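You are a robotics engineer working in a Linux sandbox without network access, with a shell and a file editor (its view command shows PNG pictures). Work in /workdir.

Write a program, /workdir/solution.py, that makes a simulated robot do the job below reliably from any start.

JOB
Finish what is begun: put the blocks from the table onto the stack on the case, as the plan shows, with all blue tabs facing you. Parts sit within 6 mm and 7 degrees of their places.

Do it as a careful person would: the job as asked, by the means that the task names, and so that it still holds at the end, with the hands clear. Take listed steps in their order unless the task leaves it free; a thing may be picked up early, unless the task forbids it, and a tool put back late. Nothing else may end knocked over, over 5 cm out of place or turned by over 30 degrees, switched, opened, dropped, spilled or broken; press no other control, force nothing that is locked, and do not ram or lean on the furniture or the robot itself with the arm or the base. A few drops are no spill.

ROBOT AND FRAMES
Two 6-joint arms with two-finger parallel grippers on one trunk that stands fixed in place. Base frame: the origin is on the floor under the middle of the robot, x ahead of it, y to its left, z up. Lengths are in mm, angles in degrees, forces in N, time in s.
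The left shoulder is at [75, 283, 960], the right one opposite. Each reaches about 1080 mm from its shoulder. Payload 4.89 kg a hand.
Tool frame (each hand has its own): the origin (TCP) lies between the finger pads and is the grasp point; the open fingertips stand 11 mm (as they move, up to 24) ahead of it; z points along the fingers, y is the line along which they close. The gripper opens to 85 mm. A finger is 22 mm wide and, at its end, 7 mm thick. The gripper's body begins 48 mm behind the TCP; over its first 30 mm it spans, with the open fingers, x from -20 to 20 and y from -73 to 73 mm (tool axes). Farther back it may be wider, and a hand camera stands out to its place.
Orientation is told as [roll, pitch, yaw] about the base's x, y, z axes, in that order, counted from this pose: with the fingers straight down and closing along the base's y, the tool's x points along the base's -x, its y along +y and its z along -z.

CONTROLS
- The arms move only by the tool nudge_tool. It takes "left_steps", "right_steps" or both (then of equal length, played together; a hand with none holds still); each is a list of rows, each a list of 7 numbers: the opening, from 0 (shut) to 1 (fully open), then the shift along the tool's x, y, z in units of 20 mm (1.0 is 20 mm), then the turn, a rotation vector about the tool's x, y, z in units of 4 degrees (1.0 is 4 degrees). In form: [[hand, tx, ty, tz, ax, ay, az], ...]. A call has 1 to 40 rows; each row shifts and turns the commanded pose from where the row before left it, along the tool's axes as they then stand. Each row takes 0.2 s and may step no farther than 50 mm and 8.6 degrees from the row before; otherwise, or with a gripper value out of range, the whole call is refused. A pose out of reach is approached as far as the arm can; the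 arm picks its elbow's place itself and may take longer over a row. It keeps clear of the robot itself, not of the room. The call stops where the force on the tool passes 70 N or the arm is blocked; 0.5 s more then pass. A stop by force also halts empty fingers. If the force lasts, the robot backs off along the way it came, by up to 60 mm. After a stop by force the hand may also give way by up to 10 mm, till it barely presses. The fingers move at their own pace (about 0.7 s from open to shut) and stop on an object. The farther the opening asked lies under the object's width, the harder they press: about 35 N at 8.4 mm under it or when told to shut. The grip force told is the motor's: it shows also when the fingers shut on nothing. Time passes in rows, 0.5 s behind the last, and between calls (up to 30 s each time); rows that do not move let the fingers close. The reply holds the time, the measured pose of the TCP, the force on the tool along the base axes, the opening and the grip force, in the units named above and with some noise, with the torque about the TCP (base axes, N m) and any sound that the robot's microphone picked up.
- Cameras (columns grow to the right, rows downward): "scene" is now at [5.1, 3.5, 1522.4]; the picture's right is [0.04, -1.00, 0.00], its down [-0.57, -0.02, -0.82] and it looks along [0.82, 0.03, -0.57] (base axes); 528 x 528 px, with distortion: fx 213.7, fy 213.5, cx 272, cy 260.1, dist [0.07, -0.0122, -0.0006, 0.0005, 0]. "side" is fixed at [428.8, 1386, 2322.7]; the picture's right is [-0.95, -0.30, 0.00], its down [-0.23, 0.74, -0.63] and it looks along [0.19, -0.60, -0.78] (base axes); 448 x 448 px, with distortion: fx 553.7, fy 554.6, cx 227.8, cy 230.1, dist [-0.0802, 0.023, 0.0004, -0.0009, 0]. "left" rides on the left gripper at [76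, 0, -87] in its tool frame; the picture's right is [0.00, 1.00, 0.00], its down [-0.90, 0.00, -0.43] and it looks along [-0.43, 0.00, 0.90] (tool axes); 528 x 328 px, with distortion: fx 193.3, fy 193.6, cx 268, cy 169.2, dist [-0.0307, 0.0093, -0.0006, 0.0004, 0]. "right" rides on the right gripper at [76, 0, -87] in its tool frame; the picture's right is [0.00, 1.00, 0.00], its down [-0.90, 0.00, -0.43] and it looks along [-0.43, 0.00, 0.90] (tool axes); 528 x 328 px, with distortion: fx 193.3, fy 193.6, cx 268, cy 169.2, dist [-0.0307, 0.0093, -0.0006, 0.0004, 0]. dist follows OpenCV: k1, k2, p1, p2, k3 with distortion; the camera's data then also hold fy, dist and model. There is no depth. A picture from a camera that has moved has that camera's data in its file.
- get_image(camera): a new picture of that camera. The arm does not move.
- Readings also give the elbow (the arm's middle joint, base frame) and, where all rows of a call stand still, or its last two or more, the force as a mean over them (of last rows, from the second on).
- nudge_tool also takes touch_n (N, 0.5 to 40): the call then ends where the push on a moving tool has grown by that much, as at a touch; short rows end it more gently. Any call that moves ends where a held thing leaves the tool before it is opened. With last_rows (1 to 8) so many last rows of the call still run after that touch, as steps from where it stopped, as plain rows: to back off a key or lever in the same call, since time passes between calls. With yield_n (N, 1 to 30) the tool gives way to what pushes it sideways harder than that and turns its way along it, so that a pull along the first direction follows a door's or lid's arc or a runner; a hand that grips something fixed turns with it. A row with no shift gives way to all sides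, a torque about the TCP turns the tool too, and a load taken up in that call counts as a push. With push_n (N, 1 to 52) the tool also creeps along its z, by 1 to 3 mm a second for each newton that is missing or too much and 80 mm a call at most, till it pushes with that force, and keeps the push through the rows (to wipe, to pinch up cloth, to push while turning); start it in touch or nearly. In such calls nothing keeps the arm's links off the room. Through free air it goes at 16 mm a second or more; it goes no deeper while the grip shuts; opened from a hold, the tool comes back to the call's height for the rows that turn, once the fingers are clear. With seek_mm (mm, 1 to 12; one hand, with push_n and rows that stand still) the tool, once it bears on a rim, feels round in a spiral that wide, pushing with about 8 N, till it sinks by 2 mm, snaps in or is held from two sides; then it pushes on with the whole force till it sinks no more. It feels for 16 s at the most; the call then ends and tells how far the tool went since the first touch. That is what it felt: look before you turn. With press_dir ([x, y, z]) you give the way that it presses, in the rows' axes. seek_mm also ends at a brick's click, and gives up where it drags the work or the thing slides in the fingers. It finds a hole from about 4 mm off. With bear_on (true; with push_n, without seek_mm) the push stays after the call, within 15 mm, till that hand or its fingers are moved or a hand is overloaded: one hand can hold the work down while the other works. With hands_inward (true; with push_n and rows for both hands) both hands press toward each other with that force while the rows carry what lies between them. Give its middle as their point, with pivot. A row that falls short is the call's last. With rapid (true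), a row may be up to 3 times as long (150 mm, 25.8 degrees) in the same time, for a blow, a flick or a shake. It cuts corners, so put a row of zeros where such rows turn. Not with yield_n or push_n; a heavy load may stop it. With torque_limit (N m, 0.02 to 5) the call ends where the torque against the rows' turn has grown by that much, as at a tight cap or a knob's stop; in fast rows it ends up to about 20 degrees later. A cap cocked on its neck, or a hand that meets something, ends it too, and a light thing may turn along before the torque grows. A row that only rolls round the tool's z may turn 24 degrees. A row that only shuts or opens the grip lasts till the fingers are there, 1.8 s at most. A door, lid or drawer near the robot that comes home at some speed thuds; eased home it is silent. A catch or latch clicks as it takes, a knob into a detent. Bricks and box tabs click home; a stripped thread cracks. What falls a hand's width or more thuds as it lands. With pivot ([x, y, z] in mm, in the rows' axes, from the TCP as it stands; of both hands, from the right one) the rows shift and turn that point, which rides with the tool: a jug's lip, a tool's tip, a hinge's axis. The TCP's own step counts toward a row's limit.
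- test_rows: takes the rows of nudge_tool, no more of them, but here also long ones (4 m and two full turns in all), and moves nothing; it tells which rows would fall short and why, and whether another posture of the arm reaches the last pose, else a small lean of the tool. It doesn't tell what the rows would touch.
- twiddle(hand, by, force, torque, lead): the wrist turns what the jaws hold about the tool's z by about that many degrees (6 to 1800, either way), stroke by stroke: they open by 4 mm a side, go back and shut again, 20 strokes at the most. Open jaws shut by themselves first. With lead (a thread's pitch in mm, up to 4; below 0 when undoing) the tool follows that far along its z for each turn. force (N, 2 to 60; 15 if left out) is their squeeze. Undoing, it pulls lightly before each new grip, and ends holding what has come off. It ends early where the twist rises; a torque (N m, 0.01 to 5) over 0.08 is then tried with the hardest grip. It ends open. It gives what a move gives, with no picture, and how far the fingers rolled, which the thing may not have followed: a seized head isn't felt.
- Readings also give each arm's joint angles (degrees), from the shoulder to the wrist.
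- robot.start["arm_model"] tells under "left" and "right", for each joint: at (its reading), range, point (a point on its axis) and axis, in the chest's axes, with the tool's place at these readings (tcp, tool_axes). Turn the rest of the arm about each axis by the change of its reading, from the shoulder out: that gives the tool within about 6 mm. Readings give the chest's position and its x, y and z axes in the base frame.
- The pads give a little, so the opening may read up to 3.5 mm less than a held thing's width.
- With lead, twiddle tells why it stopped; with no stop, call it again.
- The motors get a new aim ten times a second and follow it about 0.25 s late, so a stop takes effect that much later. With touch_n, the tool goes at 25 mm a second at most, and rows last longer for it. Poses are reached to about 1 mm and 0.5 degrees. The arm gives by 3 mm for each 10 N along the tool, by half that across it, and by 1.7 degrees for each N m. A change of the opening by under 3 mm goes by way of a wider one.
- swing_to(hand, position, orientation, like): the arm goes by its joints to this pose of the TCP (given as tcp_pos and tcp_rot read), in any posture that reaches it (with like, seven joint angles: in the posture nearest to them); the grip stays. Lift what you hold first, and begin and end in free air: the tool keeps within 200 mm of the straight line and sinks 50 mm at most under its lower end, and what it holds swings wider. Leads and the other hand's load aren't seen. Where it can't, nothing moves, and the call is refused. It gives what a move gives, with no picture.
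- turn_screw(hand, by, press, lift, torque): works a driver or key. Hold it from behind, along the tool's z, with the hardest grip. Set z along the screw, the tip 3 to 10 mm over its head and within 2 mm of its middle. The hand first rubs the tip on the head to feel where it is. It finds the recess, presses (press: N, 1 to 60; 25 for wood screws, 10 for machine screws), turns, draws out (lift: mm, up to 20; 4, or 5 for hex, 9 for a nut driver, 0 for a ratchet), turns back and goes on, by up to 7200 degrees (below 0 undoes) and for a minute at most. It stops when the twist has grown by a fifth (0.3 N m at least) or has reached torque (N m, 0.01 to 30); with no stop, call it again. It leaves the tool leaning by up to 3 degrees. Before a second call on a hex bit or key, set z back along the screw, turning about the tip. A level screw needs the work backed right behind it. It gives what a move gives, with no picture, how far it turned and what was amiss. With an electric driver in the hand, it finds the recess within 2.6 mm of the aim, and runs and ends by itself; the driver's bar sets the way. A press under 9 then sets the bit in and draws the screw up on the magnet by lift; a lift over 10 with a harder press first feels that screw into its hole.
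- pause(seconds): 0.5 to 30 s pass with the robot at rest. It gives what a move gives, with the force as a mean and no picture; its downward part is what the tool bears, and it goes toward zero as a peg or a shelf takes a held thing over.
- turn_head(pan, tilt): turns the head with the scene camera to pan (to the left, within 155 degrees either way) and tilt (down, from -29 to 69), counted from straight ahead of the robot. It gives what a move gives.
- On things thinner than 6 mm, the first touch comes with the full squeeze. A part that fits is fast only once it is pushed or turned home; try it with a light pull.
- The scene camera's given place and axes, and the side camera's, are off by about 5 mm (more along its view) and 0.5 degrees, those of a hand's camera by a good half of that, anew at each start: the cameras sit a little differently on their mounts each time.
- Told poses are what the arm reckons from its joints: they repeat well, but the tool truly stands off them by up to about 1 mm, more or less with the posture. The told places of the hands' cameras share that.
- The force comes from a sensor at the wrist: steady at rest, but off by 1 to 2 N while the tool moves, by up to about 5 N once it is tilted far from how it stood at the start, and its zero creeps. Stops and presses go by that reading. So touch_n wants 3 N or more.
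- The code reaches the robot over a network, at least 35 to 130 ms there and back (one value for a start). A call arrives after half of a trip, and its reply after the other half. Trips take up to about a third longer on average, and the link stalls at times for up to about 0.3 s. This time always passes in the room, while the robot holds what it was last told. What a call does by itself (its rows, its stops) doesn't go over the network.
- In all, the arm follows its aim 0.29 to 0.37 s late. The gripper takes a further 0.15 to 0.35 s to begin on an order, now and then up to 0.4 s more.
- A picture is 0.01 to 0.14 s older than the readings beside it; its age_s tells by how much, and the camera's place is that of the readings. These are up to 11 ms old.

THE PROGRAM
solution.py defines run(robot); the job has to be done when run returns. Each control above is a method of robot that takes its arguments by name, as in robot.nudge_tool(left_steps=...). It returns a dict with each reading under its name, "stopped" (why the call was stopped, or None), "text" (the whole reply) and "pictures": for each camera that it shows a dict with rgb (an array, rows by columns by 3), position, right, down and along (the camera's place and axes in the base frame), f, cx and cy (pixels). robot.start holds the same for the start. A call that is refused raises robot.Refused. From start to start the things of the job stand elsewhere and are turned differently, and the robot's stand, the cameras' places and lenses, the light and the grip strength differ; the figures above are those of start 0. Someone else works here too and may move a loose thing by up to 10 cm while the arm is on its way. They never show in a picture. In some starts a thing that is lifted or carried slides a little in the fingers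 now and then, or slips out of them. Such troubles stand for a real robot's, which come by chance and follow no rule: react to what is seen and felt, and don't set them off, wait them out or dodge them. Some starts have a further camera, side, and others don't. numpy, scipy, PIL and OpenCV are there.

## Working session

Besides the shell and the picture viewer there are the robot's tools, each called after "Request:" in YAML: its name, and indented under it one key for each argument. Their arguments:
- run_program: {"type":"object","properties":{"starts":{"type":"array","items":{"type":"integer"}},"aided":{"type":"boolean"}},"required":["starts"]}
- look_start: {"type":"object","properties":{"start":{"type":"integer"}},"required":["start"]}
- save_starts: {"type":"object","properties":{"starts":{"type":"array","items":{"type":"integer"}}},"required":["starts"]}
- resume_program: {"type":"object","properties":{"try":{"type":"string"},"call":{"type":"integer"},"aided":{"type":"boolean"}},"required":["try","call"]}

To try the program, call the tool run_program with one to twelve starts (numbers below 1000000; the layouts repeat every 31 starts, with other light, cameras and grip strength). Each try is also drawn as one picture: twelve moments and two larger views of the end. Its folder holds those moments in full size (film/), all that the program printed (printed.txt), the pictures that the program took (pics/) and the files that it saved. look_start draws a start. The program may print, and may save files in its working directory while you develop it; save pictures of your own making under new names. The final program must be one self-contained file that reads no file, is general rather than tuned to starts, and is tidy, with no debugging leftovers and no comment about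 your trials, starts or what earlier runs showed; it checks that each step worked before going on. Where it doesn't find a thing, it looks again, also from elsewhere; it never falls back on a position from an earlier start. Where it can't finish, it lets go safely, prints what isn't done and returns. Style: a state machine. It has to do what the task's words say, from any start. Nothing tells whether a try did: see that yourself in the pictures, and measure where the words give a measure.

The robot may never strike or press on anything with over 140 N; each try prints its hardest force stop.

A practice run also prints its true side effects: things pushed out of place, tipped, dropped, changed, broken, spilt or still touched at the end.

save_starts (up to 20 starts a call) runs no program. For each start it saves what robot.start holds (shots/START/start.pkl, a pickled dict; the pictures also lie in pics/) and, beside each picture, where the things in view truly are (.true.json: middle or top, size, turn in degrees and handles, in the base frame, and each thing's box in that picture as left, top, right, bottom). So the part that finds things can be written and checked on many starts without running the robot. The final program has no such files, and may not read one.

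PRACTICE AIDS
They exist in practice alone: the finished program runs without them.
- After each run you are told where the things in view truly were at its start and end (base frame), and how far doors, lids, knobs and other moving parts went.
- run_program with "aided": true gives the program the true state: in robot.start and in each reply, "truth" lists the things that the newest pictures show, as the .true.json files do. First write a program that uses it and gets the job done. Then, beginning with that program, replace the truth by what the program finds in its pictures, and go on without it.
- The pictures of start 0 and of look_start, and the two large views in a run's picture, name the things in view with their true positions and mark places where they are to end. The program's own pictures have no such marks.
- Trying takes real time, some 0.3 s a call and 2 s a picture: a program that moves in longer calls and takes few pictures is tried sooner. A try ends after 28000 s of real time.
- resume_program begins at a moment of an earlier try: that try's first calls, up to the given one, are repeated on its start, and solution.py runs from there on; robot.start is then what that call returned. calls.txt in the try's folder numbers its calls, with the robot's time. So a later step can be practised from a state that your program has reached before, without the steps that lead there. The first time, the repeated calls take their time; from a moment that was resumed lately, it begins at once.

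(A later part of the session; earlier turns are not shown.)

```bash
cd /workdir; ls; ls dev; wc -l dev/p*.py dev/harness.py; cat dev/build.sh; ls runs | tail -40
```

```text
dev
pics
runs
shots
solution.py
start0
view
aided.py
base0.py
both.sh
build.sh
col.pkl
harness.py
lay.py
lib.py
mont.py
p1.py
p2.py
p2b.py
p3.py
p3b.py
p4.py
t1.py
t10.py
t11.py
t12.py
t13.py
t14.py
t15.py
t16.py
t17.py
t18.py
t19.py
t2.py
t20.py
t21.py
t22.py
t23.py
t24.py
t24b.py
t25.py
t26.py
t3.py
t4.py
t5.py
t6.py
t7.py
t8.py
t9.py
truth.py
v1.py
v2.py
v3.py
v4.py
v5.py
v6.py
v7.py
  430 dev/p1.py
  316 dev/p2.py
  112 dev/p2b.py
  283 dev/p3.py
  187 dev/p3b.py
  361 dev/p4.py
   49 dev/harness.py
 1738 total
#!/bin/bash
cd /workdir/dev
if [ "$1" = final ]; then cat p1.py p2.py p2b.py p3.py p3b.py p4.py | grep -v '^ *DBG(' > ../solution.py
else cat p1.py p2.py p2b.py p3.py p3b.py p4.py harness.py > ../solution.py; fi
python -m py_compile ../solution.py && rm -rf ../__pycache__; wc -l ../solution.py
010_start102
010_start103
010_start104
010_start105
010_start106
010_start107
010_start108
010_start110
010_start111
010_start112
011_start113
011_start114
011_start115
011_start116
011_start117
011_start118
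011_start119
011_start120
012_start1201
012_start1202
012_start1203
012_start1204
012_start1205
012_start1206
012_start1207
012_start1208
012_start1210
012_start1211
012_start1213
012_start1214
013_start121
013_start122
013_start123
013_start125
013_start126
013_start128
013_start129
013_start130
013_start131
013_start132
```

```bash
cd /workdir; cat dev/p4.py
```

```text
# ---------------------------------------------------------------- the job

# Where the left hand looks from (pitch, x, y, z), mirrored for the right one, and how
# these places shift (x, y, z) each time that something has not been found.
VIEWPOINTS = [(0, 700, 480, 1100), (-42, 880, 420, 1100), (-42, 860, 130, 1100),
              (0, 780, 130, 1100), (-40, 640, 110, 1080)]
VIEW_SHIFTS = [(0, 0, 0), (120, 50, -20), (-60, -70, 30), (60, 140, -30), (100, -110, 20)]
PARKING = (0, 520, 520, 1080)

# How many troubles the job puts up with, and how often one block is handled at most.
MOST_TROUBLES = 14
MOST_MOVES = 9


def viewpoint(arm, pitch, x, y, z):
    return frame(turn("y", pitch) @ DOWN, (x, arm.sign * y, z))


class Job:
    """The state machine: each state does one step, checks it and returns the next state."""

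    def __init__(self, robot):
        readings = dict(robot.start)
        self.failures = (Trouble, robot.Refused)
        self.arms = [Arm(robot, side, readings) for side in ("left", "right")]
        self.world = World(self.arms)
        self.views = {}
        self.move = None
        self.moves = collections.Counter()
        self.refused = set()
        self.troubles = 0
        self.fruitless = 0

    def run(self):
        state = self.survey
        while state is not None:
            try:
                state = state()
            except self.failures as trouble:
                print(f"{state.__name__}: {trouble}")
                self.troubles += 1
                state = self.recover if self.troubles <= MOST_TROUBLES + 2 else self.give_up

    # States

    def survey(self):
        """Look over the table with both hands, from other places each time."""
        shift = VIEW_SHIFTS[self.fruitless % len(VIEW_SHIFTS)]
        self.fruitless += 1
        for arm in self.arms:
            self.views[arm] = self.look_from(arm, [viewpoint(arm, pitch, *np.add(place, shift))
                                                   for pitch, *place in VIEWPOINTS])
        return self.search if len(self.world.spots) else self.orient

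    def orient(self):
        """Read the plan, and find the stack, the cameras' colour balance and the table."""
        world, views = self.world, sum(self.views.values(), [])
        blocks, world.board = read_plan(views)
        world.blocks = stacking_order(blocks)
        if not find_stack(world, views):
            raise Trouble("the stack is not to be seen")
        for arm in self.arms:
            arm.gains = find_gains(world, self.views[arm])
            for view in self.views[arm]:
                view.set_gains(arm.gains)
        world.level = find_level(world, views)
        return self.search

    def search(self):
        """Find every block, and the free places on the table."""
        world, views = self.world, sum(self.views.values(), [])
        track_stack(world, views, STANDING)
        check_stack(world, views)
        if not world.standing():
            find_stack(world, views)
        for block in world.loose():
            block.pose = find_block(world, block, views)
        missing = [block.name for block in world.loose() if block.pose is None]
        if missing and self.fruitless < len(VIEW_SHIFTS):
            raise Trouble("not found: the " + "; the ".join(missing))
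        feet = [block.foot() for block in world.loose() if block.pose is not None]
        if feet and not len(world.spots):
            world.level = np.median(feet)
        world.spots = find_spots(world, views)
        return self.choose

    def choose(self):
        """Decide on the next move: set a block right, lay one ready, or stack one."""
        world = self.world
        if self.troubles > MOST_TROUBLES:
            return self.give_up
        found = [b for b in world.loose() if b.pose is not None]
        moves = itertools.chain(
            (world.straighten_move(b) for b in world.amiss() if self.moves[b] < MOST_MOVES - 4),
            (world.relay_move(b) for b in found
             if self.moves[b] < MOST_MOVES - 1 and not world.stack_move(b, b.pose)),
            (world.stack_move(b, b.pose) for b in found
             if self.moves[b] < MOST_MOVES and not world.before(b)))
        self.move = next(filter(None, moves), None)
        if self.move:
            return self.approach
        if not world.loose():
            return self.inspect
        return self.survey if self.fruitless < len(VIEW_SHIFTS) else self.give_up

    def approach(self):
        """Bring the hand before the block and see exactly how it lies."""
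        block, arm, grasp, entry, _ = self.move
        planned = block.pose
        self.moves[block] += 1
        self.make_way(arm)
        arm.asked = grasp.opening
        arm.travel(planned @ entry @ frame(pos=(0, 0, -HOVER)), self.world.room())
        self.sight(arm, block)
        needed = not block.stacked or block in self.world.amiss()
        return self.take if needed and near(block.pose, planned, 9, 6) else self.choose

    def take(self):
        """Close the fingers on the block."""
        block, arm, grasp, entry, _ = self.move
        tool = block.pose @ entry
        if (arm.line(tool @ frame(pos=(0, 0, 10 - HOVER)), 5, touch_n=6)
                or arm.line(tool, 4, touch_n=6) and not near(arm.pose, tool, 3, 3)):
            raise Trouble(f"the fingers met something on their way to the {block.name}")
        arm.grip(0)
        if not self.holding():
            arm.grip(grasp.opening)
            raise Trouble(f"the fingers missed the {block.name}")
        arm.load, arm.grasp = block, grasp.pose
        was_stacked, block.stacked = block.stacked, False
        return self.straighten if was_stacked else self.lift

    def lift(self):
        """Lift the block and see how it hangs; lay it down again if the hold is poor."""
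        block, arm, grasp, _, target = self.move
        origin = block.pose
        arm.shift(LIFT * UP, 9)
        self.measure()
        if target is not None:
            return self.lay
        if near(arm.grasp, grasp.pose, 5, 10):
            return self.carry
        self.move = self.move._replace(target=origin)
        return self.lay

    def lay(self):
        """Lay the block down on the table."""
        world, (block, arm, grasp, _, target) = self.world, self.move
        room = world.room(block)
        for _ in range(3):
            hold = arm.grasp
            if target is None or arm.clearance([target @ hold], room, grasp.opening) < 2:
                move = world.lay_move([self.move._replace(grasp=grasp._replace(pose=hold))], 4)
                if move is None:
                    raise Trouble(f"there is no place to lay down the {block.name}")
                target = move.target
            arm.travel(shifted(target @ hold, LIFT * UP), room)
            self.measure()
            if near(arm.grasp, hold, 4, 4):
                break
        tool = target @ arm.grasp
        arm.line(shifted(tool, (LIFT - 5) * UP))
        if not arm.line(shifted(tool, 6 * UP), 5, touch_n=5):
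            arm.line(shifted(tool, -8 * UP), 1, touch_n=4)
        if self.holding() and arm.pose[2, 3] > tool[2, 3] + 12:
            spot = apply(target, block.middle)[:2]
            world.spots = world.spots[np.linalg.norm(world.spots - spot, axis=1) > 130]
            raise Trouble(f"something lies where the {block.name} was to go")
        self.let_go(arm, grasp.opening)
        block.pose = target
        self.sight(arm, block)
        self.fruitless = 0
        return self.choose

    def carry(self):
        """Stand the block up and bring it over its place."""
        world, (block, arm) = self.world, self.move[:2]
        height, aside = world.way_down(block)[0]
        arm.travel(world.place(block, height + 20, aside) @ arm.grasp, world.room(block))
        return self.lower

    def lower(self):
        """Lower the block past its neighbours' edges, feeling for the gap if it lands on one."""
        block, arm = self.move[:2]
        stages, dodged = self.world.way_down(block), 0.0
        for (top, aside), (bottom, _) in zip(stages, stages[1:]):
            self.align(top + 7, aside + dodged)
            for dodge in (0, 0.9, -0.9, 1.8, -1.8, 2.8, -2.8):
                if dodge:
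                    arm.shift(5 * UP)
                    self.align(self.height(), aside + dodged + dodge)
                if not arm.shift((bottom + 7 - self.height()) * UP, 2.5, touch_n=4):
                    dodged += dodge
                    break
            else:
                if block in self.refused:
                    self.world.crowding.update(self.world.beside(block))
                self.refused.add(block)
                raise Trouble(f"the {block.name} does not go into its place")
        self.align(4, stages[-1][1] + dodged / 2)
        return self.seat

    def straighten(self):
        """Raise a crooked block a little and bring it over its place."""
        self.move.arm.shift(2 * UP)
        self.align(2, self.world.way_down(self.move.block)[-1][1])
        return self.seat

    def seat(self):
        """Go down in small steps until the stack bears the block."""
        block, arm = self.move[:2]
        hanging = arm.rest(4)[2]
        arm.shift((1.0 - self.height()) * UP, 1.5)
        while arm.rest()[2] - hanging < 2 and self.holding():
            if self.height() < -6:
                raise Trouble(f"nothing bears the {block.name}")
            arm.shift(-0.7 * UP)
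        return self.release

    def release(self):
        """Let go, back off and see that the block stands."""
        block, arm = self.move[:2]
        block.pose, block.stacked = arm.pose @ inv(arm.grasp), True
        self.world.crowding.discard(block)
        self.let_go(arm, 13)
        self.sight(arm, block)
        self.fruitless = 0
        return self.choose

    def inspect(self):
        """Look at the whole stack from the front."""
        world = self.world
        x, y, _ = np.mean([block.centre() for block in world.blocks], 0)
        arm = self.arms[0 if y > 0 else 1]
        top = max(apply(block.pose, block.corners)[:, 2].max() for block in world.blocks)
        known = world.crooked()
        views = self.look_from(arm, [viewpoint(arm, -50, x - 130, arm.sign * y + aside, top + 30)
                                     for aside in (-90, 0, 90)])
        track_stack(world, views)
        check_stack(world, views)
        return self.choose if world.loose() or set(world.crooked()) - set(known) else self.finish

    def recover(self):
        """Get the hand clear; lay down what it still holds, or else look again."""
        if self.move is None:
            return self.survey if self.fruitless < len(VIEW_SHIFTS) else self.give_up
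        block, arm = self.move[:2]
        if arm.load and self.holding():
            boxes = self.world.room(block).boxes
            for _ in range(5):
                skin = apply(arm.pose @ inv(arm.grasp), block.skin)
                if min(boxes.distance(skin).min(), skin[:, 2].min() - self.world.level - CUBE) < 16:
                    arm.shift(25 * UP, 5, touch_n=10)
            self.move = self.move._replace(target=None)
            return self.lay
        if arm.load:
            print(f"the {block.name} has slipped out of the fingers")
            block.pose = None
        self.move = None
        self.let_go(arm, max(arm.asked, 13))
        return self.survey

    def give_up(self):
        """Set down what a hand still holds on whatever is under it."""
        for arm in (arm for arm in self.arms if arm.load):
            try:
                arm.shift((self.world.level - arm.pose[2, 3]) * UP, 3, touch_n=4)
                self.let_go(arm, self.move.grasp.opening)
            except self.failures as trouble:
                print(f"give_up: {trouble}")
        return self.finish

    def finish(self):
        """Take the hands away and tell what is not done."""
        for arm in self.arms:
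            try:
                self.make_way(arm)
            except self.failures as trouble:
                print(f"finish: {trouble}")
        undone = ([f"the {block.name} is not on the stack" for block in self.world.loose()]
                  + [f"the {block.name} stands crooked" for block in self.world.crooked()]
                  + ["the plan was not read"] * (not self.world.blocks))
        print("Not done: " + "; ".join(undone) if undone else "The stack stands as the plan shows.")

    # Steps that the states share

    def make_way(self, arm):
        """Park the other arm."""
        for other in self.arms:
            if other is not arm and not near(other.pose, viewpoint(other, *PARKING), 10, 4):
                other.travel(viewpoint(other, *PARKING), self.world.room())

    def look_from(self, arm, poses):
        """Pictures from those of the poses that the open hand can get to."""
        self.make_way(arm)
        arm.asked, room, views = FULL_OPEN, self.world.room(), []
        for pose in poses:
            if arm.clearance([pose], room, FULL_OPEN) > 20:
                arm.travel(pose, room)
                views.append(arm.look())
        if views and arm.mount is CAMERA_MOUNT:
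            arm.mount = find_mount(views)
            for view in views:
                view.set_mount(arm.mount)
        return views

    def sight(self, arm, block):
        """Measure the block that is before the empty hand."""
        world, views = self.world, [arm.look()]
        if block.stacked:
            block.stacked = False
            track_stack(world, views)
            block.stacked = True
            check_stack(world, views, [block])
        else:
            poses = [shifted(block.pose, (x, y, 0)) for x, y in itertools.product((0, -8, 8), repeat=2)]
            pose, merit = refit(world, block, views, poses)
            DBG('sight', block.colour, pose is not None and to_step(inv(block.pose) @ pose), round(merit, 2))
            block.pose = pose if merit > GOOD else None
        if block.pose is None:
            raise Trouble(f"the {block.name} is not where it was")

    def holding(self):
        arm = self.move.arm
        arm.rest(2)
        return abs(arm.opening - self.move.grasp.width) < 0.1 * self.move.grasp.width + 2.2

    def measure(self):
        """See how the block sits in the fingers, and return the picture."""
        block, arm = self.move[:2]
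        if not self.holding():
            raise Trouble(f"the {block.name} is no longer held")
        view = arm.look()
        block.pose = find_hold(self.world, arm, view)
        arm.grasp = inv(block.pose) @ view.tool
        return view

    def height(self):
        """How far the held block is above its place."""
        block, arm = self.move[:2]
        return (arm.pose @ inv(arm.grasp))[2, 3] - self.world.place(block)[2, 3]

    def align(self, height, aside):
        """Measure the held block and the stack in one picture, and bring it over its place."""
        block, arm = self.move[:2]
        if not track_stack(self.world, [self.measure()]):
            raise Trouble("the stack is not where it was")
        arm.settle(self.world.place(block, height, aside) @ arm.grasp)

    def let_go(self, arm, opening):
        arm.grip(opening)
        arm.load = None
        goal = arm.pose @ frame(pos=(0, 0, -BACK_OFF))
        if arm.clearance([goal], self.world.room(), opening) > 0:
            arm.line(goal, 9)


def run(robot):
    Job(robot).run()
```

```bash
cd /workdir; cat dev/p1.py
```

```text
"""Finish the stack of blocks on the case, as the plan on the board shows.

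A state machine (class Job) reads the plan, finds the blocks with the hand cameras,
takes each one by its tab, stands it up and lowers it into its place.  A block that
is out of reach or does not lie tab up is first laid down again.

Units are mm, degrees and N; poses are 4x4 matrices in the base frame.  A block's
frame sits in the middle of its tab's cube: x to the plan's right, y to the plan's
top, z out along the tab.  The stack's frame has the same axes and sits in the
plan's lower left cell.
"""
import collections
import itertools

import cv2
import numpy as np
from scipy import ndimage
from scipy.linalg import block_diag
from scipy.sparse.csgraph import dijkstra
from scipy.spatial import ConvexHull
from scipy.spatial.transform import Rotation

# The blocks: cubes on a grid, one of them with an angled rib (the tab) on its face.
PITCH = 37.5
CUBE = 36.7
PLAY = PITCH - CUBE
RIB_HEIGHT = 13.3
RIB_THICK = 4.2
RIB_OUT = 17.6
RIB_END = 17.5

# The hand, in the tool frame.
FULL_OPEN = 85.0
FINGER_WIDTH = 22.0
CAMERA_MOUNT = np.array([[0.0, -0.9028, -0.4301, 76.0],
                         [1.0, 0.0, 0.0, 0.0],
                         [0.0, -0.4301, 0.9028, -87.0],
                         [0.0, 0.0, 0.0, 1.0]])
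DOWN = np.diag([-1.0, 1.0, -1.0])
UP = np.array([0.0, 0.0, 1.0])

# Distances kept while handling a block.
TIP_GAP = 1.2
HOVER = 45.0
LIFT = 45.0
BACK_OFF = 45.0


class Trouble(Exception):
    """A step did not have the result it should have."""


# ---------------------------------------------------------------- geometry

def frame(rot=np.eye(3), pos=(0, 0, 0)):
    pose = np.eye(4)
    pose[:3, :3], pose[:3, 3] = rot, pos
    return pose


def turn(axes, *angles):
    return Rotation.from_euler(axes, np.squeeze(angles), degrees=True).as_matrix()


def inv(pose):
    return np.linalg.inv(pose)


def apply(pose, points):
    return np.asarray(points) @ pose[:3, :3].T + pose[:3, 3]


def shifted(pose, by):
    return frame(pose[:3, :3], pose[:3, 3] + by)


def unit(v):
    return v / np.maximum(np.linalg.norm(v, axis=-1, keepdims=True), 1e-9)


def to_step(pose):
    """A pose as six numbers: shift and rotation vector."""
    return np.r_[pose[:3, 3], Rotation.from_matrix(pose[:3, :3]).as_rotvec(degrees=True)]


def from_step(step):
    return frame(Rotation.from_rotvec(step[3:], degrees=True).as_matrix(), step[:3])


def apart(a, b):
    """Distance and angle between two poses."""
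    step = to_step(inv(a) @ b)
    return np.linalg.norm(step[:3]), np.linalg.norm(step[3:])


def near(a, b, mm, degrees):
    distance, angle = apart(a, b)
    return distance <= mm and angle <= degrees


class Boxes:
    """Boxes in space: their middles, axes and half sizes."""

    def __init__(self, middle=(), half=(), axes=None):
        self.middle = np.array(middle, float).reshape(-1, 3)
        self.half = np.array(half, float).reshape(-1, 3)
        self.axes = np.tile(np.eye(3), (len(self.middle), 1, 1)) if axes is None else axes

    def __len__(self):
        return len(self.middle)

    def __add__(self, other):
        return Boxes(np.r_[self.middle, other.middle], np.r_[self.half, other.half],
                     np.concatenate([self.axes, other.axes]))

    def at(self, pose):
        return Boxes(apply(pose, self.middle), self.half, pose[:3, :3] @ self.axes)

    def points(self, steps=(-1, 1)):
        local = np.array(list(itertools.product(steps, repeat=3))) * self.half[:, None]
        return (local @ self.axes.transpose(0, 2, 1) + self.middle[:, None]).reshape(-1, 3)

    def distance(self, points):
        """From each point to the nearest box."""
        local = (points - self.middle[:, None]) @ self.axes
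        out = np.maximum(np.abs(local) - self.half[:, None], 0)
        return np.sqrt((out * out).sum(2).min(0, initial=1e12))

    def first_hit(self, origin, rays):
        """For each ray the first box that it meets (-1 for none) and how far away."""
        start = (origin - self.middle)[:, None] @ self.axes
        rate = 1 / (rays @ self.axes + 1e-12)
        mid, span = -start * rate, self.half[:, None] * np.abs(rate)
        enter, leave = (mid - span).max(2), (mid + span).min(2)
        enter = np.where((enter < leave) & (enter > 0), enter, np.inf)
        enter = np.vstack([np.full(len(rays), 1e9), enter])
        return enter.argmin(0) - 1, enter.min(0)


class Block:
    """A piece of the plan, and what is known of the real block."""

    def __init__(self, colour, cells, tab):
        self.colour, self.cells, self.tab = colour, sorted(cells), tab
        self.name = f"{colour} block of column {tab[0] + 1}, row {tab[1] + 1}"
        self.column = np.mean([c for c, _ in cells])
        self.bottom = min(r for _, r in cells)
        self.cubes = np.array([[c - tab[0], r - tab[1], 0] for c, r in self.cells]) * PITCH
        self.middle = self.cubes.mean(0)
        along, across = (RIB_END - RIB_OUT) / 2, RIB_OUT - RIB_THICK / 2
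        length, rise = RIB_END + RIB_OUT, (CUBE + RIB_HEIGHT) / 2
        self.body = Boxes(self.cubes, np.full(self.cubes.shape, CUBE / 2))
        self.ribs = Boxes([[along, across, rise], [-across, -along, rise]],
                          np.array([[length, RIB_THICK, RIB_HEIGHT],
                                    [RIB_THICK, length, RIB_HEIGHT]]) / 2)
        pairs = [(a, b) for a, b in itertools.combinations(self.cubes, 2)
                 if np.linalg.norm(a - b) < 1.1 * PITCH]
        self.filling = Boxes([(a + b) / 2 for a, b in pairs],
                             [(np.abs(a - b) + CUBE) / 2 for a, b in pairs])
        self.solid = self.ribs + self.filling
        self.corners = self.solid.points()
        self.skin = np.r_[self.body.points((-1, 0, 1)), self.ribs.points()]
        self.slot = frame(pos=(tab[0] * PITCH, tab[1] * PITCH, 0))
        self.steady = self.rests(margin=8)
        self.model = Model.of((self, frame()))
        self.pose = None
        self.stacked = False

    def rests(self, margin=-1.0):
        """The rotations in which the block can lie on a level surface, tab up first.

        Its middle has to be over the outline of its support, by the margin."""
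        normals = ConvexHull(self.corners).equations[:, :3]
        found = []
        for down in sorted(np.unique(normals.round(6) + 0, axis=0), key=lambda d: d[2]):
            rot = Rotation.align_vectors([-UP], [down])[0].as_matrix()
            points = (self.corners - self.middle) @ rot.T
            support = points[points[:, 2] < points[:, 2].min() + 0.01, :2]
            if ConvexHull(support).equations[:, 2].max() < -margin:
                found.append(rot)
        return found

    def lying(self, rot, spot, level):
        """The pose with this rotation, the middle over the spot and the foot at the level."""
        pos = np.r_[spot[:2], 0] - rot @ self.middle
        pos[2] = level - (self.corners @ rot[2]).min()
        return frame(rot, pos)

    def foot(self):
        return apply(self.pose, self.corners)[:, 2].min()

    def centre(self):
        return apply(self.pose, self.middle)


def fingertip(opening):
    """How far the fingertips stand ahead of the TCP; the fingers swing on 57 mm links."""
    return np.sqrt(57.0 ** 2 - (opening / 2 - 6) ** 2) - 33.0


def hand_balls(opening):
    """Balls (x, y, z, radius) that fill the fingers, the gripper and its camera."""
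    tip, inner = fingertip(opening), opening / 2
    balls = [(82, 0, -98, 30), (55, 0, -120, 22), (0, 0, -88, 40), (0, 0, -125, 44),
             (0, 0, -165, 44), (0, 0, -205, 44), (0, 0, -255, 50)]
    for side in (-1, 1):
        for x in (-7.5, 0, 7.5):
            balls += [(x, side * (inner + 3.5), tip - back, 3.5) for back in (3.5, 9)]
        for x in (-4, 4):
            balls += [(x, side * (inner + 7), tip - back, 7) for back in (15, 24, 33)]
        balls += [(0, side * (inner + 12), tip - 46, 12), (0, side * (inner + 20), tip - 62, 17),
                  (0, side * 55, -78, 21), (0, side * 25, -68, 20)]
    return np.array(balls, float)


# ---------------------------------------------------------------- the arms

class Kinematics:
    """Closed-form model of one arm, elbow up.

    Joints: pan, shoulder, elbow, wrist pitch, wrist yaw and roll."""

    def __init__(self, model, chest):
        point, axis = np.array(model["point"]), np.array(model["axis"])
        side = axis[1]
        self.base = point[0] + chest
        self.upper = np.linalg.norm(np.cross(point[3] - point[1], side))
        self.fore = np.linalg.norm(np.cross(point[4] - point[3], side))
        self.fore_aside = (point[4] - point[0]) @ side
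        self.wrist_aside = (point[5] - point[0]) @ side
        self.link = abs((point[6] - point[5]) @ axis[5])
        self.hand = abs((model["tcp"] - point[5]) @ axis[6])
        limits = np.array(model["range"])[[0, 1, 3, 4, 5, 6]] + [3, -3]
        limits[0], limits[2, 0], limits[4] = (-80, 80), 14, (-70, 70)
        self.low, self.high = limits.T

    def joints(self, pose, slack=0.0):
        """The joint angles for a pose of the tool, or None if it is out of reach."""
        x, y, z = pose[:3, 3] - self.hand * pose[:3, 2] - self.base
        out = np.sqrt(max(x * x + y * y - self.wrist_aside ** 2, 1))
        pan = np.arctan2(y, x) - np.arctan2(self.wrist_aside, out)
        c, s = np.cos(pan), np.sin(pan)
        m = np.array([[c, s, 0], [-s, c, 0], [0, 0, 1]]) @ pose[:3, :3] @ DOWN
        pitch = -np.arctan2(m[0, 2], m[2, 2])
        out, z = out - self.link * np.cos(pitch), z - self.link * np.sin(pitch)
        bend = (out * out + z * z - self.upper ** 2 - self.fore ** 2) / (2 * self.upper * self.fore)
        elbow = np.arccos(min(max(bend, -1), 1))
        shoulder = np.arctan2(out, z) - np.arctan2(self.fore * np.sin(elbow),
                                                   self.upper + self.fore * np.cos(elbow))
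        q = np.degrees([pan, shoulder, elbow, shoulder + elbow + pitch,
                        np.arctan2(-m[1, 2], np.hypot(m[1, 0], m[1, 1])),
                        np.arctan2(m[1, 0], m[1, 1])])
        return q if ((q >= self.low - slack) & (q <= self.high + slack)).all() else None

    def forward(self, q):
        """The tool's pose, and balls that fill the forearm and the wrist."""
        shoulder, fore, pitch = np.radians([q[1], q[1] + q[2], q[3] - q[1] - q[2]])
        elbow = np.array([self.upper * np.sin(shoulder), self.fore_aside,
                          self.upper * np.cos(shoulder)])
        wrist = elbow + self.fore * np.array([np.sin(fore), 0, np.cos(fore)])
        knuckle = np.array([wrist[0], self.wrist_aside, wrist[2]])
        link = np.array([np.cos(pitch), 0, np.sin(pitch)])
        plane = frame(turn("z", q[0]), self.base)
        rot = turn("YXZ", -np.degrees(pitch), q[4], q[5]) @ DOWN
        pose = plane @ frame(rot, knuckle + self.link * link + self.hand * rot[:, 2])
        middles = [*np.linspace(elbow, wrist, 9), wrist + 15 * unit(wrist - knuckle),
                   (wrist + knuckle) / 2, knuckle - 15 * link, knuckle + 45 * link]
        return pose, np.c_[apply(plane, middles), [65, 55] + [44] * 7 + [50, 44, 50, 44]]


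class Room:
    """What a moving arm has to keep clear of: the table's level and boxes on it."""

    def __init__(self, level=-np.inf, boxes=Boxes()):
        self.level, self.boxes = level, boxes

    def clearance(self, balls):
        gap = np.minimum(self.boxes.distance(balls[:, :3]), balls[:, 2] - self.level)
        return (gap - balls[:, 3]).min()


class Arm:
    """One arm: its readings, its moves and its camera."""

    def __init__(self, robot, side, readings):
        self.robot, self.side, self.readings = robot, side, readings
        self.sign = 1 if side == "left" else -1
        self.model = Kinematics(robot.start["arm_model"][side], readings["chest position"])
        self.asked = FULL_OPEN
        self.mount = CAMERA_MOUNT
        self.gains = np.ones(3)
        self.load = None
        self.grasp = None

    @property
    def pose(self):
        return frame(turn("xyz", *self.readings[self.side + "_tcp_rot"]) @ DOWN,
                     self.readings[self.side + "_tcp_pos"])

    @property
    def opening(self):
        return self.readings[self.side + "_opening"]

    @property
    def force(self):
        return np.array(self.readings[self.side + "_contact_force"])

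    def look(self):
        self.rest(1)
        picture = self.robot.get_image(camera=self.side)["pictures"][self.side]
        return View(picture, self.pose, self.opening, self.mount, self.gains)

    def play(self, steps, **guard):
        """Run steps given in the tool's axes; tell why they were stopped, if they were."""
        rows = [[self.asked / FULL_OPEN, *map(float, s / [20, 20, 20, 4, 4, 4])] for s in steps]
        for first in range(0, len(rows), 40):
            reply = self.robot.nudge_tool(**{self.side + "_steps": rows[first:first + 40]}, **guard)
            self.readings.update(reply)
            if reply["stopped"]:
                return reply["stopped"]
        return None

    def rest(self, rows=3):
        """Stand still and return the mean force."""
        self.play(np.zeros((rows, 6)))
        return self.force

    def grip(self, opening):
        self.asked = float(opening)
        self.rest(4)

    def follow(self, poses, **guard):
        return self.play([to_step(inv(a) @ b) for a, b in zip(poses, poses[1:])], **guard)

    def line(self, goal, pace=12.0, **guard):
        """Go straight to a pose, so many mm a row."""
        start = self.pose
        step = to_step(inv(start) @ goal)
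        distance, angle = apart(start, goal)
        shares = np.linspace(0, 1, 2 + int(max(distance / pace, angle / 4)))
        return self.follow([start @ from_step(step * s) for s in shares], **guard)

    def shift(self, by, pace=12.0, **guard):
        return self.line(shifted(self.pose, by), pace, **guard)

    def settle(self, goal):
        """Take out what a move has left short of its goal."""
        for _ in range(3):
            if near(self.pose, goal, 0.4, 0.25):
                break
            self.line(goal, 4.0)

    def balls(self, q, opening, load=None):
        """Balls that fill the arm, the hand and its load (points in the tool frame)."""
        pose, arm = self.model.forward(q)
        hand = hand_balls(opening)
        if load is not None:
            hand = np.r_[hand, np.c_[load, np.zeros(len(load))]]
        return np.r_[arm, np.c_[apply(pose, hand[:, :3]), hand[:, 3]]]

    def clearance(self, poses, room, opening, load=None):
        """The least clearance at these poses; below zero if one is out of reach."""
        joints = [self.model.joints(pose) for pose in poses]
        if any(q is None for q in joints):
            return -np.inf
        return min(room.clearance(self.balls(q, opening, load)) for q in joints)

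    def sweep(self, a, b, mm, degrees):
        """Joint angles from a to b, so close that no step of the tool is longer."""
        count = 2
        while True:
            joints = np.linspace(a, b, count)
            poses = [self.model.forward(q)[0] for q in joints]
            longest = max(np.max(np.divide(apart(p, n), (mm, degrees)))
                          for p, n in zip(poses, poses[1:]))
            longest = max(longest, np.abs(joints[1] - joints[0]).max() / (1.5 * degrees))
            if longest <= 1:
                return joints
            count = int((count - 1) * longest) + 2

    def route(self, goal, room):
        """Corners of a clear way to the goal, in joint angles."""
        start = self.pose
        load = None if self.load is None else apply(inv(self.grasp), self.load.skin)
        opening = max(self.opening, self.asked)
        nodes = [self.model.joints(start, slack=360), self.model.joints(goal)]
        if nodes[1] is None:
            raise Trouble(f"the {self.side} arm cannot reach its goal")
        margin = min([14.0] + [room.clearance(self.balls(q, opening, load)) - 2 for q in nodes])
        half = self.model.forward((nodes[0] + nodes[1]) / 2)[0]
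        chord = frame(half[:3, :3], (start[:3, 3] + goal[:3, 3]) / 2)
        for pose, back, rise in itertools.product((start, goal, half, chord), (0, 50, 130),
                                                  (0, 40, 90, 150, 220, 300)):
            inward = unit((self.model.base - pose[:3, 3]) * [1, 1, 0])
            q = self.model.joints(shifted(pose, back * inward + rise * UP))
            if q is not None:
                nodes.append(q)
        marks = np.array([np.r_[self.model.forward(q)[0][:3, 3], q] for q in nodes])
        cost = np.linalg.norm(marks[:, None] - marks, axis=2) + 20
        clear = set()
        while True:
            before = dijkstra(cost, indices=1, return_predecessors=True)[1]
            if before[0] < 0:
                raise Trouble(f"no clear way for the {self.side} arm")
            way = [0]
            while way[-1] != 1:
                way.append(before[way[-1]])
            for a, b in set(zip(way, way[1:])) - clear:
                if room.clearance(self.balls(nodes[b], opening, load)) < margin:
                    cost[b] = cost[:, b] = np.inf
                elif all(room.clearance(self.balls(q, opening, load)) >= margin
                         for q in self.sweep(nodes[a], nodes[b], 14, 6)):
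                    clear.add((a, b))
                else:
                    cost[a, b] = cost[b, a] = np.inf
            if clear.issuperset(zip(way, way[1:])):
                return [nodes[i] for i in way]

    def travel(self, goal, room):
        """Go to a pose by a clear way, with a soft start and end."""
        corners = self.route(goal, room)
        pace = (40, 8) if self.load is None else (28, 7)
        joints = np.vstack([corners[0]] + [self.sweep(a, b, *pace)[1:]
                                           for a, b in zip(corners, corners[1:])])
        last = len(joints) - 1
        times = np.unique(np.r_[np.arange(last + 1), 0.35, last - 0.35])
        joints = np.transpose([np.interp(times, np.arange(last + 1), q) for q in joints.T])
        stopped = self.follow([self.model.forward(q)[0] for q in joints])
        if stopped or not near(self.pose, goal, 8, 3):
            raise Trouble(f"the {self.side} arm did not arrive ({stopped})")
```

```bash
cd /workdir; cat dev/p3.py dev/harness.py
```

```text
# ---------------------------------------------------------------- planning

# A block is set right if it is farther from its place than this (mm, degrees).
CROOKED = (4.8, 5.5)

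# A way to hold a block: the tool's pose in the block's frame, the width between the
# fingers, the opening to come with, and the point that they close on.
Grasp = collections.namedtuple("Grasp", "pose width opening point")

# One handling of a block: the tool takes it at the pose "entry" (in the block's frame)
# and lays it down at "target", or stacks it if that is None.
Move = collections.namedtuple("Move", "block arm grasp entry target")


def tab_grasps():
    """On the rib that ends up level, so that the pads bear the weight; the camera either side."""
    point = np.array([3.0, RIB_OUT - RIB_THICK / 2, CUBE / 2 + TIP_GAP])
    return [Grasp(frame(turn("z", flip) @ DOWN, point + fingertip(RIB_THICK) * UP),
                  RIB_THICK, 18.0, point) for flip in (0, 180)]


def free_faces(block):
    """Each cube and direction in which fingers can close on that cube alone."""
    for cube, across in itertools.product(block.cubes, np.r_[np.eye(3), -np.eye(3)]):
        beside = np.linalg.norm(np.abs(block.cubes - cube) - PITCH * np.abs(across), axis=1)
        if beside.min() > 1 and (cube.any() or not across[2]):
            yield cube, across


def cube_grasps(block):
    """On the middle of a cube, from all round."""
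    grasps = []
    for (cube, across), angle in itertools.product(free_faces(block), np.radians(range(0, 360, 10))):
        ahead = np.cos(angle) * np.roll(across, 1) + np.sin(angle) * np.roll(across, 2)
        rot = np.c_[np.cross(across, ahead), across, ahead]
        grasps.append(Grasp(frame(rot, cube - (fingertip(CUBE) - 6) * ahead), CUBE, 62.0, cube))
    return grasps


def high_grasps(block):
    """Leaning holds on the upper part of a block that lies tab up: on a cube's rim or a rib."""
    sites = [(cube + (CUBE / 2 - 17) * UP, across, CUBE, 64.0)
             for cube, across in free_faces(block) if not across[2]]
    sites += [([4, RIB_OUT - RIB_THICK / 2, CUBE / 2 + 2], way * np.eye(3)[1], RIB_THICK, 24.0)
              for way in (1, -1)]
    sites += [([RIB_THICK / 2 - RIB_OUT, -4, CUBE / 2 + 2], way * np.eye(3)[0], RIB_THICK, 24.0)
              for way in (1, -1)]
    grasps = []
    for (point, across, width, opening), lean in itertools.product(sites, np.radians(range(-45, 50, 5))):
        ahead = np.sin(lean) * np.cross(across, UP) - np.cos(lean) * UP
        pos = point + FINGER_WIDTH / 2 * abs(np.sin(lean)) * UP - fingertip(width) * ahead
        grasps.append(Grasp(frame(np.c_[np.cross(across, ahead), across, ahead], pos),
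                            width, opening, np.array(point)))
    return grasps


def awkwardness(rot):
    """0 for a block lying tab up, 1 square on a side, 2 aslant on a side, 3 tab down."""
    if abs(rot[2, 2]) > 0.6:
        return 0 if rot[2, 2] > 0 else 3
    return 1 if np.abs(rot[2, :3]).max() > 0.97 else 2


def stacking_order(blocks):
    """The blocks from below and from the middle outward, each after all that it rests on."""
    middle, order, taken = np.mean([b.column for b in blocks]), [], set()
    while len(order) < len(blocks):
        ready = [b for b in blocks if b not in order
                 and all(r == 0 or (c, r - 1) in taken.union(b.cells) for c, r in b.cells)]
        if not ready:
            raise Trouble("the plan as read cannot be stacked")
        order.append(min(ready, key=lambda b: (b.bottom, abs(b.column - middle))))
        taken.update(order[-1].cells)
    return order


class World:
    """What has been seen so far, and the plans that follow from it."""

    def __init__(self, arms):
        self.arms = arms
        self.blocks = []
        self.stack = None
        self.level = None
        self.board = Boxes()
        self.spots = np.zeros((0, 2))
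        self.crowding = set()

    def loose(self):
        return [b for b in self.blocks if not b.stacked]

    def standing(self):
        return [b for b in self.blocks if b.stacked]

    def crooked(self):
        return [b for b in self.standing() if not near(b.pose @ frame(pos=b.middle),
                                                       self.place(b) @ frame(pos=b.middle), *CROOKED)]

    def amiss(self):
        """The standing blocks that have to be set again: crooked, or too close for another."""
        return [b for b in self.standing() if b in self.crowding or b in self.crooked()]

    def beside(self, block):
        return [b for b in self.standing()
                if any((c + side, r) in b.cells for c, r in block.cells for side in (-1, 1))]

    def case_top(self):
        return self.stack[2, 3] - CUBE / 2

    def surface(self, spot):
        """The height of what lies under this spot: the case or the table."""
        on_case = self.case().distance(np.array([[*spot[:2], self.case_top()]]))[0] < 1
        return self.case_top() if on_case else self.level

    def case(self):
        """The case under the stack, and its handle."""
        middle = max(c for b in self.blocks for c, _ in b.cells) * PITCH / 2
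        half = (self.case_top() - self.level) / 2
        return Boxes([[middle, -CUBE / 2 - half, 0], [middle, -CUBE / 2 - half, 95]],
                     [[190, half, 96], [70, half / 2, 15]]).at(self.stack)

    def room(self, *without):
        if self.stack is None:
            return Room(boxes=self.board)
        boxes = self.board + self.case()
        for block in self.blocks:
            if block.pose is not None and block not in without:
                boxes += block.solid.at(block.pose)
        return Room(self.level, boxes)

    def move_stack(self, stack):
        for block in self.standing():
            block.pose = stack @ inv(self.stack) @ block.pose
        self.stack = stack

    def before(self, block):
        """The loose blocks that have to be stacked before this one."""
        return [b for b in self.blocks[:self.blocks.index(block)] if not b.stacked]

    def spread(self, block):
        """How far aside to set a block, to leave room for those that go in between two others."""
        gaps, taken = [], set()
        for other in self.blocks:
            if block.tab in taken:
                gaps += [c for c, r in other.cells
                         if r == other.bottom and {(c - 1, r), (c + 1, r)} <= taken]
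            taken.update(other.cells)
        away = block.column - np.mean(gaps) if gaps else 0.0
        return 1.2 * np.sign(away) + 0.15 * away

    def way_down(self, block):
        """The stages of a block's way into its place, each as (height, shift to the side).

        At each height the block comes to the top edge of a neighbour, and at zero to rest."""
        edges = []
        for (c, r), other in itertools.product(block.cells, self.standing()):
            places = apply(inv(self.stack) @ other.pose, other.cubes)[:, 0]
            edges += [((r2 - r + 1) * PITCH, c - c2, x - c2 * PITCH)
                      for (c2, r2), x in zip(other.cells, places) if abs(c2 - c) == 1 and r2 >= r
                      and (c2, r2 + 1) not in other.cells and (c, r - 1) not in block.cells]
        want, stages = self.spread(block), []
        low, high = want - 4, want + 4
        for height in sorted({edge[0] for edge in edges}, reverse=True):
            low = max([low] + [x - PLAY for h, side, x in edges if h == height and side > 0])
            high = min([high] + [x + PLAY for h, side, x in edges if h == height and side < 0])
            lean = sum({side for h, side, _ in edges if h == height})
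            stages.append((height, (low + high) / 2 + lean * abs(high - low) / 4))
        return stages + [(0.0, np.clip(want, low - PLAY / 2, high + PLAY / 2))]

    def place(self, block, height=0.0, aside=0.0):
        return self.stack @ block.slot @ frame(pos=(aside, height, 0))

    def reaches_place(self, block, arm, grasp):
        tool = self.place(block) @ grasp.pose
        poses = [tool, shifted(tool, 110 * UP), shifted(tool, -BACK_OFF * tool[:3, 2])]
        return arm.clearance(poses, self.room(*self.blocks), grasp.opening) > 4

    def stack_move(self, block, pose):
        """The move that takes a block lying at this pose to the stack when its turn has come."""
        if pose[2, 2] < 0.9 or self.in_the_way(block, pose):
            return None
        room, options = self.room(block), []
        for other in self.before(block):
            room.boxes += other.solid.at(self.place(other))
        inward = np.mean([b.column for b in self.blocks]) - block.tab[0]
        for arm, grasp in itertools.product(self.arms, tab_grasps()):
            tool = pose @ grasp.pose
            gap = arm.clearance([tool, shifted(tool, LIFT * UP)], room, grasp.opening)
            if gap > 7 and self.reaches_place(block, arm, grasp):
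                sees_stack = grasp.pose[0, 0] * inward > 0
                cost = np.linalg.norm(tool[:3, 3] - arm.model.base) - 5 * min(gap, 20) - 40 * sees_stack
                options.append((cost, len(options), Move(block, arm, grasp, grasp.pose, None)))
        return min(options)[2] if options else None

    def straighten_move(self, block):
        """The move that takes a block by its tab where it stands in the stack."""
        arms = sorted(self.arms, key=lambda arm: -arm.sign * block.pose[1, 3])
        for arm, grasp in itertools.product(arms, tab_grasps()):
            if (arm.clearance([block.pose @ grasp.pose], self.room(block), grasp.opening) > -1
                    and self.reaches_place(block, arm, grasp)):
                return Move(block, arm, grasp, grasp.pose, None)
        return None

    def in_the_way(self, block, pose):
        """Whether a block lying here hinders the stacking of those before it."""
        room = Room(boxes=block.solid.at(pose))
        for other in self.before(block):
            place, grasp = self.place(other), tab_grasps()[0]
            gaps = [arm.clearance([place @ grasp.pose], room, grasp.opening) for arm in self.arms]
            gaps.append(room.boxes.distance(apply(place, other.skin)).min())
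            if any(-np.inf < gap < 12 for gap in gaps):
                return True
        return False

    def holds(self, block, grasps, skews):
        """The ways to take a block with one of these grasps, the best first.

        The hand may come a little askew, since the block turns as the fingers close."""
        room, own, options = self.room(block), Room(boxes=block.solid.at(block.pose)), []
        for grasp, skew in itertools.product(grasps, skews):
            pivot = frame(pos=apply(block.pose, grasp.point))
            tool = pivot @ frame(turn("z", skew)) @ inv(pivot) @ block.pose @ grasp.pose
            if tool[2, 2] > -0.3:
                continue
            poses = [shifted(tool, -back * tool[:3, 2]) for back in (0, HOVER / 2, HOVER)]
            for arm in self.arms:
                gap = arm.clearance(poses + [shifted(tool, LIFT * UP)], room, grasp.opening)
                if gap > 4 and arm.clearance(poses, own, grasp.opening) > 1.5:
                    cost = (60 * tool[2, 2] + abs(skew) - 2 * min(gap, 12)
                            + 0.2 * np.linalg.norm(grasp.point - block.middle)
                            + 0.02 * np.linalg.norm(tool[:3, 3] - arm.model.base)
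                            + 0.03 * abs(arm.model.joints(tool)[5]))
                    move = Move(block, arm, grasp, inv(block.pose) @ tool, None)
                    options.append((cost, len(options), move))
        return [option[2] for option in sorted(options)]

    def free_pose(self, move, rest, ready):
        """A free pose on the table, resting so, at which this hold can leave its block.

        ready: the block has to go to the stack from there without more ado."""
        block, arm, grasp = move[:3]
        tool = block.lying(rest, (0, 0), self.level) @ grasp.pose
        balls = hand_balls(grasp.opening)
        if tool[2, 2] > -0.4 or (apply(tool, balls[:, :3])[:, 2] - balls[:, 3]).min() < self.level + 4:
            return None
        room, here = self.room(block), block.centre()[:2]
        free = room.boxes.distance(np.c_[self.spots, np.full(len(self.spots), self.level + CUBE)])
        reach = np.min([np.linalg.norm(self.spots - a.model.base[:2], axis=1) for a in self.arms], 0)
        cost = np.linalg.norm(self.spots - here, axis=1) - 3 * np.minimum(free, 110)
        usable = (free > 70) & (reach < 830)
        usable &= np.linalg.norm(self.spots - arm.model.base[:2], axis=1) < 980
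        for spot in self.spots[usable][np.argsort(cost[usable])][:40]:
            poses = [block.lying(turn("z", yaw) @ rest, spot, self.level) for yaw in range(0, 360, 30)]
            for pose in sorted(poses, key=lambda p: apart(p, block.pose)[1]):
                tool = pose @ grasp.pose
                ways = [tool, shifted(tool, LIFT * UP), shifted(tool, -HOVER * tool[:3, 2])]
                if (room.boxes.distance(apply(pose, block.skin)).min() > 25
                        and arm.clearance(ways, Room(boxes=room.boxes), grasp.opening) > 15
                        and arm.clearance(ways, room, grasp.opening) > 3
                        and (not ready or self.stack_move(block, pose))):
                    return pose
        return None

    def lay_move(self, holds, worst):
        """The first of these holds that can lay its block down well, or less awkwardly than this."""
        for aim, ready in [(0, True)] + [(aim, False) for aim in range(worst)]:
            for move in holds:
                for rest in move.block.steady:
                    target = self.free_pose(move, rest, ready) if awkwardness(rest) == aim else None
                    if target is not None:
                        return move._replace(target=target)
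        return None

    def relay_move(self, block):
        """A move that lays a block down better than it lies."""
        now = awkwardness(block.pose)
        choices = [(cube_grasps(block), (0,))]
        if now == 0:
            choices += [(high_grasps(block), skews) for skews in ((0, -8, 8), (-16, 16), (-24, 24))]
        moves = (self.lay_move(self.holds(block, *choice), now) for choice in choices)
        return next(filter(None, moves), None)

import pickle,traceback,sys,copy,time
np.set_printoptions(precision=1,suppress=True,linewidth=200)
LOG=[]; OUT=[]; FORCE=True
def DBG(*a): OUT.append('    '+' '.join(str(x) for x in a).replace('array','').replace('np.float64',''))
def print(*a):
    OUT.append('!! '+' '.join(map(str,a))); sys.stdout.write(' '.join(map(str,a))[:110]+'\n')
class Spy:
    def __init__(s,robot): s.r=robot; s.start=robot.start; s.Refused=robot.Refused; s.job=None; s.state=''
    def nudge_tool(s,**k):
        key='left_steps' if 'left_steps' in k else 'right_steps'
        if FORCE and s.state=='carry' and s.job.world.blocks.index(s.job.move.block)==s.drop[0] and len(k[key])>5:
            n=max(1,int(len(k[key])*s.drop[1])); DBG('FORCED DROP',s.drop); s.drop=(-1,0)
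            s.r.nudge_tool(**{key:k[key][:n]}); r=s.r.nudge_tool(**{key:[[.4]+[0]*6]*6+[[0]*7]*4}); r['stopped']='dropped'; return r
        r=s.r.nudge_tool(**k); side='left' if 'left_steps' in k else 'right'
        h=[l for l in r['text'].split('\n') if 'heard' in l]
        if r['stopped'] or h or s.state=='seat' and len(k[side+'_steps'])>2: DBG('nudge',r['t'],r[side+'_tcp_pos'],r[side+'_contact_force'],r[side+'_opening'],r['stopped'] or '',h or '')
        return r
    def get_image(s,camera):
        r=s.r.get_image(camera=camera); a=s.job.arms[camera=='right']; w=s.job.world; m=s.job.move
        LOG.append(dict(picture=r['pictures'][camera],pose=a.pose,opening=a.opening,side=camera,tag=s.state,truth=r.get('truth'),mount=a.mount,grasp=a.grasp,load=a.load and a.load.name,
            block=m and m.block.name,belief=[(b.name,b.pose,b.stacked) for b in w.blocks],stack=w.stack,level=w.level,board=(w.board.middle,w.board.half,w.board.axes),spots=w.spots))
        if m and m.block.pose is not None and r.get('truth'):
            b=m.block; P=a.pose@inv(a.grasp) if a.load else b.pose; c=apply(P,(b.corners.max(0)+b.corners.min(0))/2)
            t=min([t for t in r['truth'] if 'centre' in t],key=lambda t:np.linalg.norm(t['centre']-c))
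            DBG('pic',len(LOG)-1,'truth-belief',t['centre']-c,t.get('yaw'),t.get('tilt'))
        else: DBG('pic',len(LOG)-1)
        return r
def run(robot):
    spy=Spy(robot); job=spy.job=Job(spy)
    rng=np.random.default_rng(int(np.sum(robot.start['pictures']['left']['rgb']))); spy.drop=(rng.integers(3,10),rng.uniform(.15,1)); spy.fake=rng.integers(1,40)
    for n in 'survey choose approach take lift lay carry lower straighten seat release inspect recover give_up finish'.split():
        def wrap(f,n=n):
            def g():
                spy.state=n; m=job.move
                if FORCE and n=='choose':
                    spy.fake-=1; w=job.world
                    if spy.fake==0 and w.loose() and w.loose()[0].pose is not None:
                        b=w.loose()[0]
                        for _ in range(50):
                            p=shifted(b.pose@frame(turn('z',rng.uniform(-30,30))),[*rng.uniform(-70,70,2),0])
                            if w.stack_move(b,p): DBG('FORCED MOVE',apart(p,b.pose)); b.pose=p; break
                OUT.append(f"{n} t={job.arms[0].readings['t']} "+(f"{m.block.colour} {m.arm.side} {m.grasp.opening}" if m else '')); return f()
            g.__name__=n; return g
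        setattr(job,n,wrap(getattr(job,n)))
    try: job.run()
    except Exception: OUT.append(traceback.format_exc()); print('CRASH')
    finally:
        open('out.txt','w').write('\n'.join(OUT)+'\n'); pickle.dump(LOG,open('log.pkl','wb'))
```

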